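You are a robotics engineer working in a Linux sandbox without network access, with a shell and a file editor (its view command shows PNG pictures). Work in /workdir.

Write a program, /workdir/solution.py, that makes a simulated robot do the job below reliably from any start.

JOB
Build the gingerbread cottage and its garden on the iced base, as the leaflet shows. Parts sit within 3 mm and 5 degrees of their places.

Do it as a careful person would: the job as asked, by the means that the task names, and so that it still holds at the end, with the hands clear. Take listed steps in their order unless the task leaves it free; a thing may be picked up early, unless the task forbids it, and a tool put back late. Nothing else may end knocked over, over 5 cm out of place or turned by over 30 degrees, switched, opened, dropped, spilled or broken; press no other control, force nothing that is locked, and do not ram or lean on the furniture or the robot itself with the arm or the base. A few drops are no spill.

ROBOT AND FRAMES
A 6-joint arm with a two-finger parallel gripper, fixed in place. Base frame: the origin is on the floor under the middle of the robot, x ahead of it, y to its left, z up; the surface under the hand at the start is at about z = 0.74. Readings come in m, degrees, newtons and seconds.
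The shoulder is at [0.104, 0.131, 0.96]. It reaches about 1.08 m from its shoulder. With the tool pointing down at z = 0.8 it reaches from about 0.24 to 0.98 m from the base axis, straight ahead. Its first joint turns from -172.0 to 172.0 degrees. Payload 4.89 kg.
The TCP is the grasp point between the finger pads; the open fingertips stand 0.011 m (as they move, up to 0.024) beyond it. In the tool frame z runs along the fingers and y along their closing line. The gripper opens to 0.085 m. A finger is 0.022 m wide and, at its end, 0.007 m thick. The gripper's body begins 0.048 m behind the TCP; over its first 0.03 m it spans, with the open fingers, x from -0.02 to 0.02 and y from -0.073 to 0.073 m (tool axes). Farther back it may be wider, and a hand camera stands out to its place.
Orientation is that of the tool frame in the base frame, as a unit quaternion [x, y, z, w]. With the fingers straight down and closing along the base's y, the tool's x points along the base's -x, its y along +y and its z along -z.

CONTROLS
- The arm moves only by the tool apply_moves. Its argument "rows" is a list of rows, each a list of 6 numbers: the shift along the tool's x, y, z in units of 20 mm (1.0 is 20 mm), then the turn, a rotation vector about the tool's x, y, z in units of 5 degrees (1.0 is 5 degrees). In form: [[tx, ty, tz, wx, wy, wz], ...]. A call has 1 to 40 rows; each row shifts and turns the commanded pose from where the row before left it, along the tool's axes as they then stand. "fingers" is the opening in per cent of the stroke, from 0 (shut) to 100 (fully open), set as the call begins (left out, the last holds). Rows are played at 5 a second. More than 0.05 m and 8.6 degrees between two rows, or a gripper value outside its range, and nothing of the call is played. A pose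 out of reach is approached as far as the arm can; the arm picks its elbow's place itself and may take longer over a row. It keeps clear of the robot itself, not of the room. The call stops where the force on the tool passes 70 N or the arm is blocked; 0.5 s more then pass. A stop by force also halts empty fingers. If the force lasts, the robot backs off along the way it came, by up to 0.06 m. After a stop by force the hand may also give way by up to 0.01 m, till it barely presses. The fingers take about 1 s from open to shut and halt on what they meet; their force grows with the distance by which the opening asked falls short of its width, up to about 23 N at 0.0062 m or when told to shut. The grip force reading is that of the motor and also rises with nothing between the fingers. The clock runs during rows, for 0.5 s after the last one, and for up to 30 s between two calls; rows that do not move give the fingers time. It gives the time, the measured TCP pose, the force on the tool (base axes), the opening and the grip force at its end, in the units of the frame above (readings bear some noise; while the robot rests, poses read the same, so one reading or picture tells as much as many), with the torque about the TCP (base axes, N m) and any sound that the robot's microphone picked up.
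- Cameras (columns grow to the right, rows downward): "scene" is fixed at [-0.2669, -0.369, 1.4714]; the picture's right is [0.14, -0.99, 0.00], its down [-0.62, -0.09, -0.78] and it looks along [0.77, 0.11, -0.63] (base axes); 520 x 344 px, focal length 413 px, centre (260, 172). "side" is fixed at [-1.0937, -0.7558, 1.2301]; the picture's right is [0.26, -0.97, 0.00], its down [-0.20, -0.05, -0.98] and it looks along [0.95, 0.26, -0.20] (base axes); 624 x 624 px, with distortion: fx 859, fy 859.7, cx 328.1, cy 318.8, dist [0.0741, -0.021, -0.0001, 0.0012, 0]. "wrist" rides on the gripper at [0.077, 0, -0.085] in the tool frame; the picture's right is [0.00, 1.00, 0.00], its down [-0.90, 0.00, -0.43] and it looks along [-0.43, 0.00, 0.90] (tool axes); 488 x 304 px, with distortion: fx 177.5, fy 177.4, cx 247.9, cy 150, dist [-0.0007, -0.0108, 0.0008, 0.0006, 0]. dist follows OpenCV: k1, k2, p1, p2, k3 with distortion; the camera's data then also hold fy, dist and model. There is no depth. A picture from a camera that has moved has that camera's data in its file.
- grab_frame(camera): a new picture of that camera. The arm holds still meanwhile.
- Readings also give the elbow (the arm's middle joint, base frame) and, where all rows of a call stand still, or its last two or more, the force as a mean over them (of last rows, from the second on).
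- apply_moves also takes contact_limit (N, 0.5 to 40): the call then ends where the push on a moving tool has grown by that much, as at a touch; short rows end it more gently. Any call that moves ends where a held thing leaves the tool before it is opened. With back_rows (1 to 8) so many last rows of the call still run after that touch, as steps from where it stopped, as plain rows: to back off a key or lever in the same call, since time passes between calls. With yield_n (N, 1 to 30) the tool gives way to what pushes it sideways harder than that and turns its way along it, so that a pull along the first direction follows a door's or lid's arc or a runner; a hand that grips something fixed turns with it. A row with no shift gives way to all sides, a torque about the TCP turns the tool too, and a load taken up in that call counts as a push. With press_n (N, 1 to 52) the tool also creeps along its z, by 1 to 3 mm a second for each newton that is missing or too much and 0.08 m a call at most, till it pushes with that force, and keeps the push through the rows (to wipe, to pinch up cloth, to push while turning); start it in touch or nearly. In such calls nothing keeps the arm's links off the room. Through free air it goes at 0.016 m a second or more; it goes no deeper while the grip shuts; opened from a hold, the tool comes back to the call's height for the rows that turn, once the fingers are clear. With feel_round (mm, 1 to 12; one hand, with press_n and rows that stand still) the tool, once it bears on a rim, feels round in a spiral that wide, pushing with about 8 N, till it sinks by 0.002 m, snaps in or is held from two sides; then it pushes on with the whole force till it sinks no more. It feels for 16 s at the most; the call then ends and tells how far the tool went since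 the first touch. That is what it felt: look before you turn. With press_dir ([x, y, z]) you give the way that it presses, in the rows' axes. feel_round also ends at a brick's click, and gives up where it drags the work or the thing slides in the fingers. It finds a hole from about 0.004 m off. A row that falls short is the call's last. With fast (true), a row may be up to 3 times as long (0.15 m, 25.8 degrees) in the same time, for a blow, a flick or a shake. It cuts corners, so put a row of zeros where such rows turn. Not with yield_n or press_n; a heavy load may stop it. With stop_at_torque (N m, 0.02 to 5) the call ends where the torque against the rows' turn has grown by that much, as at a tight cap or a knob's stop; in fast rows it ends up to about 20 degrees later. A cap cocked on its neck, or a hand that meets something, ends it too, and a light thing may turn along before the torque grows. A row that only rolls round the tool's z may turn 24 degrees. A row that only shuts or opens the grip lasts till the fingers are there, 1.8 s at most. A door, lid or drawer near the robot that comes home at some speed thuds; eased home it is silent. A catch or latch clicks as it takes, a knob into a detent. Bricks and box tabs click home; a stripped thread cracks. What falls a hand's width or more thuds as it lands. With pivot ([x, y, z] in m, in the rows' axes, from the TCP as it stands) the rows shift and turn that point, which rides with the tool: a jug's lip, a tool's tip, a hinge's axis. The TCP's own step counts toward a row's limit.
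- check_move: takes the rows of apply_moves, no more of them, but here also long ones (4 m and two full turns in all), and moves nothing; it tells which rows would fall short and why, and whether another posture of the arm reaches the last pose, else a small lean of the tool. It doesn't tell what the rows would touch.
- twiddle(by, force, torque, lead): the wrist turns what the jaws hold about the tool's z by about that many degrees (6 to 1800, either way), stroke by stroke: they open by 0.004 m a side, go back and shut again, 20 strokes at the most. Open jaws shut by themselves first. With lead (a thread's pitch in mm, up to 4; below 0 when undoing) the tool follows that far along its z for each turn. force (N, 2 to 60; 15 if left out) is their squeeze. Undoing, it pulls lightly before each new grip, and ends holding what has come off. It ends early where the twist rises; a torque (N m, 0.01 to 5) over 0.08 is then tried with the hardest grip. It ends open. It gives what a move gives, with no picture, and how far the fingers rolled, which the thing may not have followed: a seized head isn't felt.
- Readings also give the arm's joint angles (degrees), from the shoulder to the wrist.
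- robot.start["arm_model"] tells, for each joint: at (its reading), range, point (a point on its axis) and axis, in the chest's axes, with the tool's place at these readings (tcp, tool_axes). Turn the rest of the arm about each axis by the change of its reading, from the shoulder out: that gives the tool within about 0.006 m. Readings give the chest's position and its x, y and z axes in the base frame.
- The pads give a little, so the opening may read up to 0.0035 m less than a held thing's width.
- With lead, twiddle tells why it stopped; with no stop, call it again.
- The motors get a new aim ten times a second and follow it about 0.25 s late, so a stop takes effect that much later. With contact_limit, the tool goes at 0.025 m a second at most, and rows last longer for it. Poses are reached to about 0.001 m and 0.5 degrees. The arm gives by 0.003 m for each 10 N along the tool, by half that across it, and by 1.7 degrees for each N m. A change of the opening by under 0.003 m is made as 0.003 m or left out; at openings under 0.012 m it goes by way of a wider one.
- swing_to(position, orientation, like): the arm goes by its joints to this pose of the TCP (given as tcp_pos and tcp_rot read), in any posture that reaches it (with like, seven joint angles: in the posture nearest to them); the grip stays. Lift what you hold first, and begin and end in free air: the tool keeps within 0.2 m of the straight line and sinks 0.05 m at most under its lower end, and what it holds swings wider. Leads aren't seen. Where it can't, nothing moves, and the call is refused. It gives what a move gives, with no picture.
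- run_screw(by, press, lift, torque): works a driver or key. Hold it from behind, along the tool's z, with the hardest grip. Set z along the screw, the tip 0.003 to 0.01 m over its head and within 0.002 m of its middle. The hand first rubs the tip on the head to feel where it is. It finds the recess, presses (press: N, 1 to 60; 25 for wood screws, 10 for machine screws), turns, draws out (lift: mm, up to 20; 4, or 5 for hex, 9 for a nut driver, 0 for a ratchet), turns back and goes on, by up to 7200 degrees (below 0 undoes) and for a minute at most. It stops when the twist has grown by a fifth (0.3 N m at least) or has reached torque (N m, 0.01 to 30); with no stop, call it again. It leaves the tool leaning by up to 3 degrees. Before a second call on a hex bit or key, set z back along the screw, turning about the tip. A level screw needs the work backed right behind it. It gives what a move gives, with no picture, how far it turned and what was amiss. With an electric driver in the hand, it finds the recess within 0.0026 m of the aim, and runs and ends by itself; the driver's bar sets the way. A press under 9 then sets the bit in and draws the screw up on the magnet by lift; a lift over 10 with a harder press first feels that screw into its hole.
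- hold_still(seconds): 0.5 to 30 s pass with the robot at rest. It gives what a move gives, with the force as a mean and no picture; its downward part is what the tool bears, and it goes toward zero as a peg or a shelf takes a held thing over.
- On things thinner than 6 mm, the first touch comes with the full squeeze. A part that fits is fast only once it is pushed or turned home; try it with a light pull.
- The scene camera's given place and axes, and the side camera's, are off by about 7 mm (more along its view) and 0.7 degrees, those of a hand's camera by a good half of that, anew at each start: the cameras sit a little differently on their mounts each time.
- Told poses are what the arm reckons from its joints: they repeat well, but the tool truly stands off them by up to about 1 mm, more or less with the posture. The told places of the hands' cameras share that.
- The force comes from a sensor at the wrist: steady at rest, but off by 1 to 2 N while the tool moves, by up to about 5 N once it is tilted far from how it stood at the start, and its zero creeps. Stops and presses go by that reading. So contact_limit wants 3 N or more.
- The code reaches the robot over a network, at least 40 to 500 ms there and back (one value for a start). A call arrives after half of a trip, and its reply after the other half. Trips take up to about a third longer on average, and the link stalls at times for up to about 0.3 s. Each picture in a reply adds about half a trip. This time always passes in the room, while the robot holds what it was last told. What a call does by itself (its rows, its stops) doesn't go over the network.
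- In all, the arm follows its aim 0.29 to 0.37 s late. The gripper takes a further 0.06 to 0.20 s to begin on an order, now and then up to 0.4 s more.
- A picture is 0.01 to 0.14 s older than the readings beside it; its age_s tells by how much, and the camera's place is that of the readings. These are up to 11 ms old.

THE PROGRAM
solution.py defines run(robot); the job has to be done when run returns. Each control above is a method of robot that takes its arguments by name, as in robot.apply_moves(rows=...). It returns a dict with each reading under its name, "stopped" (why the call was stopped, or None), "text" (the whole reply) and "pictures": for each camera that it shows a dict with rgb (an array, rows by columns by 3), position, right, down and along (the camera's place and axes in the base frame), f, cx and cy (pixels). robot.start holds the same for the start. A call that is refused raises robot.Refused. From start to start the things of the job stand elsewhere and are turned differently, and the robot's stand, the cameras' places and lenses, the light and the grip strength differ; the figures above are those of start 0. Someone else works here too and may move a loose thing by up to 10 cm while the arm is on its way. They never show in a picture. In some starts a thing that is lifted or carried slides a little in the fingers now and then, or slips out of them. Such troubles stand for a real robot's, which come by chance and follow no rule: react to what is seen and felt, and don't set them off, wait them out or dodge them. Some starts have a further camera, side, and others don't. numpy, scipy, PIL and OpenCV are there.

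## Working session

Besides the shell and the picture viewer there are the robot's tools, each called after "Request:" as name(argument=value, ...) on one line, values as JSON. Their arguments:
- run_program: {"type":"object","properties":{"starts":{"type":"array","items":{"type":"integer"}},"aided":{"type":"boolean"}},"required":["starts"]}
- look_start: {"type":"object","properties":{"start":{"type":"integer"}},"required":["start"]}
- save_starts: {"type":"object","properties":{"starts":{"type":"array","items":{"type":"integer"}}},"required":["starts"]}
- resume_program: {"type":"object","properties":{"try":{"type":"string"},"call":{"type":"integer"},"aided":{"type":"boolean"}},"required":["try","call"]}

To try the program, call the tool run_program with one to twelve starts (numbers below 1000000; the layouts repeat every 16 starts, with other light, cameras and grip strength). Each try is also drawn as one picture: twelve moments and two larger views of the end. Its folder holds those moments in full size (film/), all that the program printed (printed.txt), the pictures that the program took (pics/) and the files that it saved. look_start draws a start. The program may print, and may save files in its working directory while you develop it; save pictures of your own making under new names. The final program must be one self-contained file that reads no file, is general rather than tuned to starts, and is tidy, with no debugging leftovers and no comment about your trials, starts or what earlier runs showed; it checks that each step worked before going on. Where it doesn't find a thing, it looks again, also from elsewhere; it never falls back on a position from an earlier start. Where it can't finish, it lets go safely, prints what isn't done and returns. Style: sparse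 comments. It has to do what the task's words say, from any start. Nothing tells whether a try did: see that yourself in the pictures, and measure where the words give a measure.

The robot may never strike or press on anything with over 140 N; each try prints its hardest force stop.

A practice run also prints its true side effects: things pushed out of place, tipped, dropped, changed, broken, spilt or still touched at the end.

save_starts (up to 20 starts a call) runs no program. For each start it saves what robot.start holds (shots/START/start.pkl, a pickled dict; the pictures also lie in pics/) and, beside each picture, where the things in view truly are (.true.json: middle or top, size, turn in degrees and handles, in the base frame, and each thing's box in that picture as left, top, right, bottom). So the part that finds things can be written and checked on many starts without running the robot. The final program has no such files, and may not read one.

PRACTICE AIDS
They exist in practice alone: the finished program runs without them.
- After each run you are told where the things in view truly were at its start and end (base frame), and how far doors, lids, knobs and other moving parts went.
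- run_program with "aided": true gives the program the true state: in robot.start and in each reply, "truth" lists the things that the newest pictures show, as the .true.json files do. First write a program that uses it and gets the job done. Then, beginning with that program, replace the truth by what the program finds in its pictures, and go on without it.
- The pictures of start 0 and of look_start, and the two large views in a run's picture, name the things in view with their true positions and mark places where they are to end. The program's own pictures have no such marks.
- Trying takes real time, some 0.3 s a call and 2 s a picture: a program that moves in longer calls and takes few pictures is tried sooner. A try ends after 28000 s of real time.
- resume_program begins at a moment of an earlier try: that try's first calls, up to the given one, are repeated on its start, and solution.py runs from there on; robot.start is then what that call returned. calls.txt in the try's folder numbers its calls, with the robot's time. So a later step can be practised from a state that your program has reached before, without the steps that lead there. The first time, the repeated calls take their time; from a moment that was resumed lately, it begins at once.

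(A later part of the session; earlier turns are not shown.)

```bash
cd /workdir && cat build.sh && wc -l src/* && cat src/10_geometry.py src/20_vision.py
```

```text
#!/bin/bash
cd /workdir
cat src/[0-9]*.py > core.py
if [ "$1" = final ]; then cp core.py solution.py; else cat core.py src/dbg.py $1 > solution.py; fi
python3 -c "import solution"
  259 src/10_geometry.py
  386 src/20_vision.py
  149 src/30_arm.py
  343 src/40_bench.py
  614 src/50_parts.py
   99 src/dbg.py
 1850 total
"""Builds the gingerbread cottage and its garden. Lengths are in mm, angles in degrees.

The board frame has its origin on the board under the middle of the iced base, x toward the
garden, y toward the back of the cottage and z up.
"""
import contextlib
import copy
import itertools

import cv2
import numpy as np
from scipy.optimize import least_squares
from scipy.spatial.transform import Rotation

UP = np.array([0.0, 0.0, 1.0])


class Trouble(Exception):
    """A step did not work."""


class Slipped(Trouble):
    """The held part has left the fingers."""


# ---------------------------------------------------------------- poses

def frame(shift=(0, 0, 0), turn=(0, 0, 0)):
    pose = np.eye(4)
    pose[:3, :3] = cv2.Rodrigues(np.radians(np.asarray(turn, float)))[0]
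    pose[:3, 3] = shift
    return pose


def yawed(shift, yaw):
    return frame(shift, (0, 0, yaw))


def from_axes(origin, x, z):
    z = unit(z)
    y = unit(np.cross(z, x))
    pose = frame(origin)
    pose[:3, :3] = np.column_stack([np.cross(y, z), y, z])
    return pose


def inv(pose):
    back = np.eye(4)
    back[:3, :3] = pose[:3, :3].T
    back[:3, 3] = -pose[:3, :3].T @ pose[:3, 3]
    return back


def carry(pose, points):
    return np.asarray(points, float) @ pose[:3, :3].T + pose[:3, 3]


def turn_of(pose):
    return Rotation.from_matrix(pose[:3, :3]).as_rotvec(degrees=True)


def raised(pose, height):
    return frame(UP * height) @ pose


def unit(v):
    v = np.asarray(v, float)
    return v / np.maximum(np.linalg.norm(v, axis=-1, keepdims=True), 1e-9)


def gap(a, b):
    """Distance and angle between two poses."""
    return np.linalg.norm(a[:3, 3] - b[:3, 3]), np.linalg.norm(turn_of(inv(a) @ b))


def angle(a, b):
    return np.degrees(np.arccos(np.clip(unit(a) @ unit(b), -1, 1)))


def span(reach, step):
    count = int(round(reach / step))
    return np.arange(-count, count + 1) * step


# ---------------------------------------------------------------- shapes

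def line(a, b, spacing=2.0, inset=1.0):
    """Rows of point and tangent along a straight edge."""
    a, b = np.asarray(a, float), np.asarray(b, float)
    length = np.linalg.norm(b - a)
    if length < 3 * inset:
        return np.zeros((0, 6))
    at = np.linspace(inset, length - inset, max(2, int(length / spacing)))
    way = (b - a) / length
    return np.column_stack([a + at[:, None] * way, np.tile(way, (len(at), 1))])


def ring(centre, axis, radius, count):
    basis = from_axes(centre, np.roll(axis, 1) + (0.3, 0.5, 0.1), axis)[:3, :3]
    turn = np.linspace(0, 2 * np.pi, count, endpoint=False)
    out = np.column_stack([np.cos(turn), np.sin(turn), 0 * turn]) @ basis.T
    return np.column_stack([centre + radius * out, np.cross(basis[:, 2], out)])


class Prism:
    """An outline in x and z, drawn out along y."""
    GRAIN = 0.25

    def __init__(self, outline, half):
        self.outline, self.half = np.array(outline, float), half
        low, high = self.outline.min(0), self.outline.max(0)
        self.low, self.high = np.array([low[0], -half, low[1]]), np.array([high[0], half, high[1]])
        self.middle = (self.low + self.high) / 2
        self.corner = low - 2
        filled = np.zeros(((high - low + 4) / self.GRAIN).astype(int)[::-1] + 1, np.uint8)
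        cv2.fillPoly(filled, [np.round((self.outline - self.corner) / self.GRAIN).astype(np.int32)], 1)
        self.inside = cv2.erode(filled, np.ones((3, 3), np.uint8)) > 0
        self.outside = cv2.distanceTransform(1 - filled, cv2.DIST_L2, 5) * self.GRAIN
        rims = []
        for before, here, after in zip(np.roll(self.outline, 1, 0), self.outline, np.roll(self.outline, -1, 0)):
            rims += [line((here[0], y, here[1]), (after[0], y, after[1])) for y in (-half, half)]
            if unit(here - before) @ unit(after - here) < 0.6:
                rims.append(line((here[0], -half, here[1]), (here[0], half, here[1]), min(2.0, half / 5)))
        self.rims = np.vstack(rims)

    def edges(self, eye):
        return self.rims[~self.hides(self.rims[:, :3], eye)]

    def face(self, spacing):
        """Evenly spread points of the middle plane."""
        xs, zs = (self.middle[k] + span(self.high[k] - self.middle[k] - spacing / 2, spacing) for k in (0, 2))
        points = np.array([(x, 0, z) for x in xs for z in zs])
        return points[self.inside[self.cell(points)]]

    def cell(self, points):
        index = np.round((points[..., ::2] - self.corner) / self.GRAIN).astype(int)
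        index = np.clip(index, 0, np.array(self.inside.shape[::-1]) - 1)
        return index[..., 1], index[..., 0]

    def hides(self, points, eye):
        ray = eye - points
        ray = np.where(abs(ray) < 1e-6, 1e-6, ray)
        ends = np.stack([(self.low + 0.02 - points) / ray, (self.high - 0.02 - points) / ray])
        enter, leave = np.maximum(ends.min(0).max(1), 0), np.minimum(ends.max(0).min(1), 1)
        at = enter[:, None] + (leave - enter)[:, None] * np.linspace(0, 1, 40)
        samples = points[:, None] + at[..., None] * ray[:, None]
        return (leave > enter) & self.inside[self.cell(samples)].any(1)

    def distance(self, points):
        near = np.clip(points, self.low, self.high)
        return np.hypot(np.linalg.norm(points - near, axis=-1), self.outside[self.cell(near)])


def box(half_x, half_y, bottom, top):
    return Prism([(-half_x, bottom), (half_x, bottom), (half_x, top), (-half_x, top)], half_y)


def biscuit(right_half):
    return Prism(right_half + [(-x, z) for x, z in right_half[::-1] if x], 3.5)


class Round:
    """Balls (centre, radius) and rods (end, end, radius); their edges depend on the view."""

    def __init__(self, balls=(), rods=()):
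        self.balls = [(np.array(c, float), r) for c, r in balls]
        self.rods = [(np.array(a, float), np.array(b, float), r) for a, b, r in rods]

    def edges(self, eye):
        rims = []
        for centre, radius in self.balls:
            sine = radius / np.linalg.norm(eye - centre)
            way = unit(eye - centre)
            rims.append(ring(centre + way * radius * sine, way, radius * np.sqrt(1 - sine ** 2), 48))
        for a, b, radius in self.rods:
            way = unit(b - a)
            out = eye - a - way * ((eye - a) @ way)
            sine = radius / max(np.linalg.norm(out), radius)
            side = np.cross(way, unit(out)) * np.sqrt(1 - sine ** 2)
            for sign in (-1, 1):
                offset = radius * (unit(out) * sine + sign * side)
                rims.append(line(a + offset, b + offset))
            rims += [ring(end, way, radius, 20) for end in (a, b)]
        rims = np.vstack(rims)
        return rims[~self.hides(rims[:, :3], eye)]

    def distance(self, points):
        apart = [np.linalg.norm(points - centre, axis=-1) - radius for centre, radius in self.balls]
        for a, b, radius in self.rods:
            way, length = unit(b - a), np.linalg.norm(b - a)
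            along = (points - a) @ way
            across = np.linalg.norm(points - a - along[..., None] * way, axis=-1)
            apart.append(np.maximum(across - radius, abs(along - length / 2) - length / 2))
        return np.min(apart, axis=0)

    def hides(self, points, eye):
        samples = points[:, None] + unit(eye - points)[:, None] * np.arange(0.5, 90, 1.5)[:, None]
        return (self.distance(samples) < -0.2).any(1)


class Group:
    """A shape with attachments that hide things and take up room, but show no edges."""

    def __init__(self, main, *others):
        self.main, self.all = main, (main, *others)

    def edges(self, eye):
        rims = self.main.edges(eye)
        return rims[~self.hides(rims[:, :3], eye)]

    def hides(self, points, eye):
        return np.any([shape.hides(points, eye) for shape in self.all], axis=0)

    def distance(self, points):
        return np.min([shape.distance(points) for shape in self.all], axis=0)


class Icing:
    """The edges of the base's white top; the white lies to the left of each tangent."""
    bright_left = True

    def __init__(self):
        rims = [line((-105, -95, ICING), (105, -95, ICING), 5), line((125, -75, ICING), (125, 75, ICING), 5),
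                line((105, 95, ICING), (-105, 95, ICING), 5), line((-125, 75, ICING), (-125, -75, ICING), 5)]
        for cut in CUTS:
            cut = np.column_stack([cut, np.full(len(cut), ICING)])
            rims += [line(a, b, 3, 2) for a, b in zip(cut, np.roll(cut, -1, 0))]
        self.rims = np.vstack(rims + [ring(np.array([*HOLE, ICING]), -UP, 3.4, 12)])

    def edges(self, eye):
        return self.rims


TABLE = 740.0
BOARD_THICKNESS = 10.0
ICING = 18.0
SLOT_FLOOR = 8.0
HOUSE = np.array([-30.0, 5.0])
TREE = np.array([78.0, -35.0])
HOLE = np.array([82.0, 52.0])
CROSS_ARM = np.array([(-4.2, 4.2), (-4.2, 18.7), (4.2, 18.7)])
CUTS = [HOUSE + (x, 0) + np.array([(-4.2, -58.7), (-4.2, 58.7), (4.2, 58.7), (4.2, -58.7)]) for x in (-42, 42)]
CUTS.append(TREE + np.vstack([CROSS_ARM @ yawed((0, 0, 0), 90 * k)[:2, :2] for k in range(4)]))

BASE_TOP = Icing()
WALL = biscuit([(58, 0), (58, 66), (46.2, 66), (44.2, 64), (44.2, 36), (35.8, 36), (35.8, 64), (33.8, 66)])
GABLE = biscuit([(37.8, 0), (37.8, 28), (46.2, 28), (46.2, 0), (60, 0), (60, 52), (70.5, 62.5), (63.5, 69.5),
                 (56, 62), (0, 118)])
TREE_SIDE = [(18, 0), (18, 12), (32, 12), (20, 38), (27, 38), (14.5, 60), (20, 60)]
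NOTCHED_TREE = biscuit(TREE_SIDE + [(11.5, 82), (6.2, 82), (4.2, 80), (4.2, 40)])
POINTED_TREE = biscuit([(4.2, 42), (4.2, 0)] + TREE_SIDE + [(0, 104)])
GUMDROP = np.array([0.0, 0.0, 17.0])
ROOF = Group(box(38, 62, 0, 6), Round(balls=[(GUMDROP, 9)], rods=[((0, 0, 6), GUMDROP, 9)]))
STICK = Round(rods=[((0, -60, 0), (0, 60, 0), 6)])
STRIPE_PITCH = 15.0
BALL = Round(balls=[((0, 0, 0), 14.4)])
TIP = np.array([0.0, 0.0, -66.0])
LOLLIPOP = Round(balls=[((0, 0, 0), 14.4), (TIP + 1.2 * UP, 1.2)], rods=[((0, 0, -14), (0, 0, -61), 2.5)])
NIB = Group(Round(balls=[(2.5 * UP, 2.5)]), Round(rods=[(2.5 * UP, 60 * UP, 2.6)]))


# ---------------------------------------------------------------- the hand

def fingertip(opening):
    """How far the fingertips stand beyond the TCP."""
    return np.sqrt(57.5 ** 2 - (opening / 2 - 5.7) ** 2) - 33.0


def finger_hulls(opening):
    """Corner points of the fingers' convex pieces, in the tool frame."""
    tip, inner = fingertip(opening), opening / 2
    pieces = [[(11, inner, tip), (11, inner + 8, tip), (11, inner, tip - 38), (11, inner + 16, tip - 30)],
              [(14, inner + 1, tip - 38), (14, inner + 16, tip - 28), (14, inner + 33, tip - 48),
               (14, inner + 1, tip - 50)],
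              [(20, inner + 3, tip - 48), (20, inner + 32, tip - 48), (20, 72, -70), (20, 7, -75)]]
    hulls = [np.array([(sx * x, side * y, z) for x, y, z in piece for sx in (-1, 1)])
             for piece in pieces for side in (-1, 1)]
    return hulls + [np.array(list(itertools.product((-20, 20), (-30, 30), (-48, -75))))]


# ---------------------------------------------------------------- pictures

RANDOM = np.random.default_rng(0)
DISC = cv2.getStructuringElement(cv2.MORPH_ELLIPSE, (5, 5))


class View:
    """A picture with its camera; mount corrects the camera's told pose and tint its colours."""

    def __init__(self, picture, mount=np.eye(4), tool=None, opening=None, tint=1.0):
        axes = Rotation.from_matrix(np.column_stack([picture[k] for k in ('right', 'down', 'along')]))
        self.told = frame(np.array(picture['position']) * 1000, axes.as_rotvec(degrees=True))
        self.pose, self.tool = self.told @ mount, tool
        self.focal = np.array([picture['f'], picture.get('fy', picture['f'])])
        self.centre = np.array([picture['cx'], picture['cy']]) - 0.5
        self.dist = np.array(picture.get('dist', np.zeros(5)), float)
        self.take((picture['rgb'] * tint).astype(np.float32))
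        self.free = np.zeros(self.rgb.shape[:2], np.uint8)
        self.free[3:-3, 3:-3] = 1
        if tool is not None:
            for hull in finger_hulls(opening):
                pixels = np.round(self.project(carry(tool, hull))).astype(np.int32)
                cv2.fillConvexPoly(self.free, cv2.convexHull(pixels), 0)
            self.free = cv2.erode(self.free, np.ones((5, 5), np.uint8))

    def take(self, rgb):
        self.rgb, soft = rgb, cv2.GaussianBlur(rgb, (0, 0), 0.5)
        self.level = cv2.GaussianBlur(rgb.mean(2), (0, 0), 2.5) + 25
        self.slopes = [cv2.Scharr(soft, cv2.CV_32F, *way) / 32 for way in ((1, 0), (0, 1))]

    def unpiped(self):
        """This view without its thin white lines."""
        view = copy.copy(self)
        view.take(cv2.morphologyEx(self.rgb, cv2.MORPH_OPEN, DISC))
        return view

    @property
    def eye(self):
        return self.pose[:3, 3]

    def project(self, points, pose=None):
        local = carry(inv(self.pose if pose is None else pose), points)
        depth = np.maximum(local[..., 2], 1.0)
        x, y = local[..., 0] / depth, local[..., 1] / depth
        k1, k2, p1, p2, k3 = self.dist
        r2 = np.minimum(x * x + y * y, 3.6)
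        radial = 1 + r2 * (k1 + r2 * (k2 + r2 * k3))
        bent = np.stack([x * radial + 2 * p1 * x * y + p2 * (r2 + 2 * x * x),
                         y * radial + p1 * (r2 + 2 * y * y) + 2 * p2 * x * y], -1)
        return np.clip(bent * self.focal + self.centre, -5000, 5000)

    def ray(self, pixel):
        matrix = np.array([[self.focal[0], 0, self.centre[0]], [0, self.focal[1], self.centre[1]], [0, 0, 1]])
        x, y = cv2.undistortPoints(np.array([[pixel]], float), matrix, self.dist)[0, 0]
        return unit(self.pose[:3, :3] @ (x, y, 1))

    def at_height(self, pixel, height):
        ray = self.ray(pixel)
        return self.eye + ray * (height - self.eye[2]) / min(ray[2], -0.05)

    @staticmethod
    def sample(image, pixels, how=cv2.INTER_LINEAR):
        grid = pixels.reshape(-1, pixels.shape[-2], 2).astype(np.float32)
        return cv2.remap(image, grid, None, how).reshape(pixels.shape[:-1] + image.shape[2:])

    def shows(self, pixels):
        return self.sample(self.free, pixels, cv2.INTER_NEAREST) > 0

    def colours(self, points):
        """Colours at these points, and where they are in plain view."""
        pixels = self.project(points)
        return self.sample(self.rgb, pixels), self.shows(pixels)

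    def contrast(self, pixels, normals, signed=False, how=cv2.INTER_LINEAR):
        """Colour change across an edge; signed, it counts only a rise of brightness."""
        change = sum(self.sample(self.slopes[k], pixels, how) * normals[..., k, None] for k in (0, 1))
        return np.maximum(change[..., 1], 0) if signed else np.sqrt((change ** 2).mean(-1))

    def visible_edges(self, shape, pose, others):
        rims = shape.edges(carry(inv(pose), self.eye))
        points = carry(pose, rims[:, :3])
        if not len(points):
            return rims
        keep = self.shows(self.project(points))
        for other, where in others:
            back = inv(where)
            keep &= ~other.hides(carry(back, points), carry(back, self.eye))
        return rims[keep]

    def outline(self, points, tangents):
        """Pixels of edge points and the normals there, to the left of the tangents."""
        pixels = self.project(points)
        way = unit(self.project(points + 0.1 * tangents) - pixels)
        return pixels, way[..., ::-1] * (1, -1)

    def match(self, shape, pose, others, reach):
        """Model points, with the nearest clear edge in the picture for each."""
        rims = self.visible_edges(shape, pose, others)
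        if not len(rims):
            return np.zeros((0, 3)), np.zeros((0, 2)), np.zeros((0, 2)), np.zeros(0)
        pixels, normals = self.outline(carry(pose, rims[:, :3]), rims[:, 3:] @ pose[:3, :3].T)
        offsets = span(reach + 0.25, 0.25)
        profile = self.contrast(pixels[:, None] + offsets[:, None] * normals[:, None], normals[:, None],
                                getattr(shape, 'bright_left', False), cv2.INTER_CUBIC)
        left, middle, right = profile[:, :-2], profile[:, 1:-1], profile[:, 2:]
        peaks = middle * (middle > left) * (middle >= right)
        best = (peaks * np.exp(-(offsets[1:-1] / reach) ** 2)).argmax(1)
        left, middle, right, peak = (a[np.arange(len(best)), best] for a in (left, middle, right, peaks))
        offset = offsets[1 + best] + 0.125 * (right - left) / np.maximum(2 * middle - left - right, 1e-3) * (peak > 0)
        strength = peak / self.sample(self.level, pixels)
        return rims[:, :3], pixels + offset[:, None] * normals, normals, np.clip((strength - 0.015) / 0.06, 0, 1)


def search(views, shape, poses, others=()):
    """The one of these poses whose edges lie best on the pictures' edges."""
    poses = np.array(poses)
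    middle = poses[len(poses) // 2]
    score = np.zeros(len(poses))
    for view in views:
        rims = view.visible_edges(shape, middle, others)
        rims = rims[::max(1, len(rims) // 200)]
        for first in range(0, len(poses) if len(rims) else 0, 2000):
            turns = poses[first:first + 2000, :3, :3].transpose(0, 2, 1)
            points = rims[:, :3] @ turns + poses[first:first + 2000, None, :3, 3]
            pixels, normals = view.outline(points, rims[:, 3:] @ turns)
            strength = view.contrast(pixels, normals, getattr(shape, 'bright_left', False))
            strength = strength / (view.sample(view.level, pixels) + 1) * view.shows(pixels)
            score[first:first + 2000] += (strength / (strength + 0.06)).sum(1)
    return poses[score.argmax()]


def around(pose, **spans):
    """Poses near this one; x, y, z shift along its axes and rx, ry, rz turn about them."""
    steps = [span(*spans[key]) if key in spans else [0.0] for key in ('x', 'y', 'z', 'rx', 'ry', 'rz')]
    steps = np.array(list(itertools.product(*steps)))
    moves = np.tile(np.eye(4), (len(steps), 1, 1))
    moves[:, :3, 3] = steps[:, :3]
    moves[:, :3, :3] = Rotation.from_rotvec(steps[:, 3:], degrees=True).as_matrix()
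    return pose @ moves


def jitter(count, shift, turn):
    moves = np.tile(np.eye(4), (count, 1, 1))
    moves[:, :3, 3] = RANDOM.normal(0, shift, (count, 3))
    moves[:, :3, :3] = Rotation.from_rotvec(RANDOM.normal(0, turn, (count, 3)), degrees=True).as_matrix()
    return moves


def refine(views, shape, pose, doubt, others=(), reaches=(3, 2, 1.5, 1.5), pivot=None):
    """Fits the pose to the edges. Gives the pose and the share of edges that it explains."""
    doubt, pivot = np.array(doubt, float), pose if pivot is None else pivot
    free = doubt > 0
    values = np.zeros(free.sum())

    def moved(values):
        step = np.zeros(6)
        step[free] = values
        return pivot @ frame(step[:3], step[3:]) @ inv(pivot) @ pose

    for reach in reaches:
        matches = [view.match(shape, moved(values), others, reach) for view in views]
        weight = np.concatenate([m[3] for m in matches])
        if weight.sum() < 8:
            return pose, 0.0

        def misses(values):
            now = moved(values)
            return np.concatenate([((view.project(carry(now, points)) - found) * normals).sum(1)
                                   for view, (points, found, normals, _) in zip(views, matches)])

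        for _ in range(4):
            miss = misses(values)
            slope = np.column_stack([(misses(values + step) - miss) / 0.01 for step in 0.01 * np.eye(len(values))])
            trust = weight / (1 + (miss / (0.25 * reach)) ** 2) ** 2
            normal = slope.T @ (slope * trust[:, None]) + np.diag(doubt[free] ** -2)
            values = values - np.linalg.solve(normal, slope.T @ (trust * miss) + values * doubt[free] ** -2)
    return moved(values), float(np.mean((weight > 0.2) & (abs(misses(values)) < 0.8)))


def spot_base(view, height, centre, reach, grain):
    """Matches the base's pattern in the picture as seen from above. Gives a score and the board's pose."""
    grid = np.stack(np.meshgrid(span(reach, grain), span(reach, grain)), -1) + centre
    colours, seen = view.colours(np.dstack([grid, np.full(grid.shape[:2], height + ICING)]))
    if seen.sum() < 100:
        return -1.0, None
    white = np.log(colours.min(2) + 20)
    white[~seen] = np.median(white[seen])
    pattern = np.full((341, 341), -0.5, np.float32)
    cv2.rectangle(pattern, (170 - 105, 170 - 75), (170 + 105, 170 + 75), 0.0, 40)
    cv2.rectangle(pattern, (170 - 105, 170 - 75), (170 + 105, 170 + 75), 0.0, -1)
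    cv2.fillPoly(pattern, [np.round(cut + 170).astype(np.int32) for cut in CUTS], -1.2)
    pattern = cv2.GaussianBlur(pattern, (0, 0), grain / 2)
    used = np.zeros_like(pattern)
    used[170 - 110:170 + 111, 170 - 140:170 + 141] = 1
    steps = span(180, grain)
    local = np.stack(np.meshgrid(steps, steps), -1)
    best = (-1.0, None)
    for yaw in range(0, 360, 3):
        pixels = local @ yawed((0, 0, 0), yaw)[:2, :2] + 170
        scores = cv2.matchTemplate(white, View.sample(pattern, pixels), cv2.TM_CCOEFF_NORMED,
                                   mask=View.sample(used, pixels, cv2.INTER_NEAREST))
        scores[~(abs(scores) <= 1)] = -1
        row, column = np.unravel_index(scores.argmax(), scores.shape)
        if scores[row, column] > best[0]:
            place = grid[row + len(steps) // 2, column + len(steps) // 2]
            best = (float(scores[row, column]), yawed((*place, height), yaw))
    return best


def is_red(rgb):
    red, green, blue = np.moveaxis(rgb + 4, -1, 0)
    return (red > 1.9 * green) & (blue > 0.72 * green) & (red > 60)


def is_orange(rgb):
    red, green, blue = np.moveaxis(rgb + 4, -1, 0)
    return (blue < 0.3 * red) & (green > 0.36 * red) & (green < 0.8 * red) & (red > 0.55 * np.percentile(red, 70))


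def is_brown(rgb):
    red, green, blue = np.moveaxis(rgb + 4, -1, 0)
    return (green > 0.36 * red) & (green < 0.7 * red) & (blue < 0.8 * green) & (blue < 0.5 * red)


def is_green(rgb):
    red, green, blue = np.moveaxis(rgb + 4, -1, 0)
    return (green > 1.25 * red) & (green > 1.4 * blue)


def patch(view, test, known):
    """A picture that is 1 where the colour shows, -1 where it doesn't, and 0 on the fingers and known parts."""
    covered = 1 - view.free
    for shape, pose in known:
        rims = shape.edges(carry(inv(pose), view.eye))
        if len(rims):
            pixels = np.round(view.project(carry(pose, rims[:, :3]))).astype(np.int32)
            cv2.fillConvexPoly(covered, cv2.convexHull(pixels), 1)
    covered = cv2.dilate(covered, DISC)
    mask = cv2.morphologyEx(cv2.medianBlur(test(view.rgb).astype(np.uint8), 3), cv2.MORPH_CLOSE, DISC) * (1 - covered)
    cv2.drawContours(mask, cv2.findContours(mask, cv2.RETR_EXTERNAL, cv2.CHAIN_APPROX_NONE)[0], -1, 1, -1)
    return (2 * mask.astype(np.float32) - 1) * (1 - covered)


def climb(rate, poses, sizes, counts):
    """A narrowing random search from the best of these poses. Gives those that are left, the best first."""
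    scores = rate(poses)
    for size, count in zip(np.geomspace(*sizes, 20), np.geomspace(*counts, 20).astype(int)):
        poses = poses[np.argsort(-scores)[:count], None]
        trials = np.concatenate([poses, poses @ jitter(60, 0.5 * size, size)], 1)
        rates = rate(trials)
        poses, scores = trials[np.arange(count), rates.argmax(1)], rates.max(1)
    return poses[np.argsort(-scores)]


def best_covers(views, patches, shape, point):
    """Poses near the point in which a biscuit covers the most of its colour and has the same outline."""
    face = shape.face(np.sqrt(np.prod((shape.high - shape.low)[::2])) / 10) - shape.middle
    rims = shape.rims[shape.rims[:, 1] == shape.half]
    rims = rims[::len(rims) // 50] - (*shape.middle, 0, 0, 0)
    soft = [cv2.GaussianBlur(mask, (0, 0), 2) for mask in patches]
    apart = [sum(cv2.distanceTransform(np.uint8(mask == side), cv2.DIST_L2, 5) for side in (-1, 1)) for mask in patches]

    def cover(poses):
        points = face @ poses[..., :3, :3].swapaxes(-1, -2) + poses[..., None, :3, 3]
        return sum((abs((unit(view.eye - poses[..., :3, 3]) * poses[..., :3, 1]).sum(-1)) + 0.2)
                   * view.sample(mask, view.project(points)).mean(-1) for view, mask in zip(views, soft))

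    def outline(poses):
        score = 4 * cover(poses)
        for view, distances in zip(views, apart):
            sight = (view.eye - poses[..., None, :3, 3]) @ poses[..., :3, :3] - rims[:, :3]
            points = np.broadcast_to(rims[:, :3], sight.shape).copy()
            points[..., 1] *= np.sign(sight[..., 1] * (sight[..., 2] * rims[:, 3] - sight[..., 0] * rims[:, 5]))
            pixels = view.project(points @ poses[..., :3, :3].swapaxes(-1, -2) + poses[..., None, :3, 3])
            score = score - np.minimum(view.sample(distances, pixels), 5).mean(-1)
        return score

    rests = np.array([yawed(point, yaw) @ frame(turn=(lean, 0, 0)) for yaw in range(0, 360, 10) for lean in (0, 45, 90)])
    poses = climb(cover, np.vstack([rests @ jitter(len(rests), 10, 10) for _ in range(30)]), (10, 3), (80, 20))
    poses = np.vstack([poses, poses @ frame(turn=(0, 180, 0))])
    return climb(outline, poses, (5, 0.5), (40, 4))[:3] @ frame(-shape.middle)


def striped(views, poses, lanes=(-4.5, 0, 4.5)):
    """The share of the candy stick's length that shows its red stripes on white in each pose."""
    along = (np.arange(64) - 31.5) * STRIPE_PITCH / 8
    wave = np.exp(2j * np.pi * np.arange(8) / 8) / 8
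    middle, axis = poses[..., None, :3, 3], poses[..., None, :3, 1]
    score = 0
    for view, lane in itertools.product(views, lanes):
        colours, seen = view.colours(middle + along[:, None] * axis + lane * unit(np.cross(axis, middle - view.eye)))
        red, blue = (np.log((colours[..., k] + 20) / (colours[..., 1] + 20)).reshape(*poses.shape[:-2], 8, 8) for k in (0, 2))
        white = (blue > -0.22) & (red > 0) & seen.reshape(red.shape)
        beats = red @ wave * white.all(-1) * (red.min(-1) < 0.12)
        in_step = (beats * np.exp(-1j * np.angle(beats.sum(-1, keepdims=True)))).real
        score = score + np.tanh(in_step / 0.02).mean(-1)
    return score / len(views) / len(lanes)


def stripiest(views, points):
    """The pose near these points that looks most like the candy stick."""
    poses = np.tile(np.eye(4), (len(points), 1, 1))
    poses[:, :3, 3] = points
    poses[:, :3, :3] = Rotation.from_euler('xz', RANDOM.normal(0, (15, 360), (len(points), 2)), degrees=True).as_matrix()
    rough = climb(lambda poses: striped(views, poses, [0]), poses, (8, 1), (100, 2))[0]
    return climb(lambda poses: striped(views, poses), around(rough, x=(4, 2), y=(30, 2), z=(6, 2)), (2, 0.3), (20, 1))[0]


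def whitest(views, poses):
    """The one of these poses of the lollipop whose stick is most white beside its surroundings."""
    along = np.arange(-62, -18, 2.0)[:, None]
    score = np.zeros(len(poses))
    for view in views:
        middle = poses[:, None, :3, 3] + along * poses[:, None, :3, 2]
        aside = 5.5 * unit(np.cross(poses[:, None, :3, 2], middle - view.eye))
        (on, seen), (left, _), (right, _) = (view.colours(middle + k * aside) for k in (0, -1, 1))
        lead = np.log((on.min(2) + 20) / (np.maximum(left.min(2), right.min(2)) + 20))
        score += (np.clip(lead, -0.1, 0.2) * seen).sum(1)
    return poses[score.argmax()]


def blobs(view, test, height, radius):
    """Pixels of round patches of a colour that may be this large, at this height or somewhat above it."""
    mask = cv2.morphologyEx(test(view.rgb).astype(np.uint8), cv2.MORPH_CLOSE, np.ones((3, 3), np.uint8))
    found = []
    for contour in cv2.findContours(mask, cv2.RETR_EXTERNAL, cv2.CHAIN_APPROX_NONE)[0]:
        pixel, sides, _ = cv2.minAreaRect(contour)
        across = 2 * radius * view.focal[0] / carry(inv(view.pose), view.at_height(pixel, height))[2]
        if 0.45 * across < min(sides) + 1 < 2.2 * across and max(sides) < 3 * across:
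            found.append(pixel)
    return found


def middles(mask):
    """Pixels in the middle of the larger pieces of a patch."""
    _, _, stats, centres = cv2.connectedComponentsWithStats(cv2.erode(np.uint8(mask > 0), np.ones((2, 2), np.uint8)))
    return list(centres[1:][stats[1:, cv2.CC_STAT_AREA] > 50])


def crossings(views, marks, tolerance):
    """Points where lines of sight nearly meet, through a marked pixel in each view."""
    found = []
    for pixels in itertools.product(*marks):
        across = [np.eye(3) - np.outer(ray, ray) for ray in (view.ray(pixel) for view, pixel in zip(views, pixels))]
        point = np.linalg.lstsq(sum(across), sum(matrix @ view.eye for matrix, view in zip(across, views)), rcond=None)[0]
        if all(np.linalg.norm(matrix @ (point - view.eye)) < tolerance for matrix, view in zip(across, views)):
            found.append(point)
    return found


def calibrate(views, boards, start):
    """The camera's mount and the board's pose that explain all views; boards holds each view's own fit."""
    matches = [view.match(BASE_TOP, board, (), 2) for view, board in zip(views, boards)]

    def unpack(values):
        return frame(values[:3], values[3:6]), start @ yawed(values[6:9], values[9])

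    def misses(values):
        mount, board = unpack(values)
        return np.concatenate([((view.project(carry(board, points), view.told @ mount) - found) * normals).sum(1)
                               * weight for view, (points, found, normals, weight) in zip(views, matches)])

    rough = least_squares(misses, np.zeros(10), loss='soft_l1', f_scale=0.5)
    fine = least_squares(misses, rough.x, loss='cauchy', f_scale=0.3)
    return (*unpack(fine.x), float(np.median(abs(fine.fun))))
```

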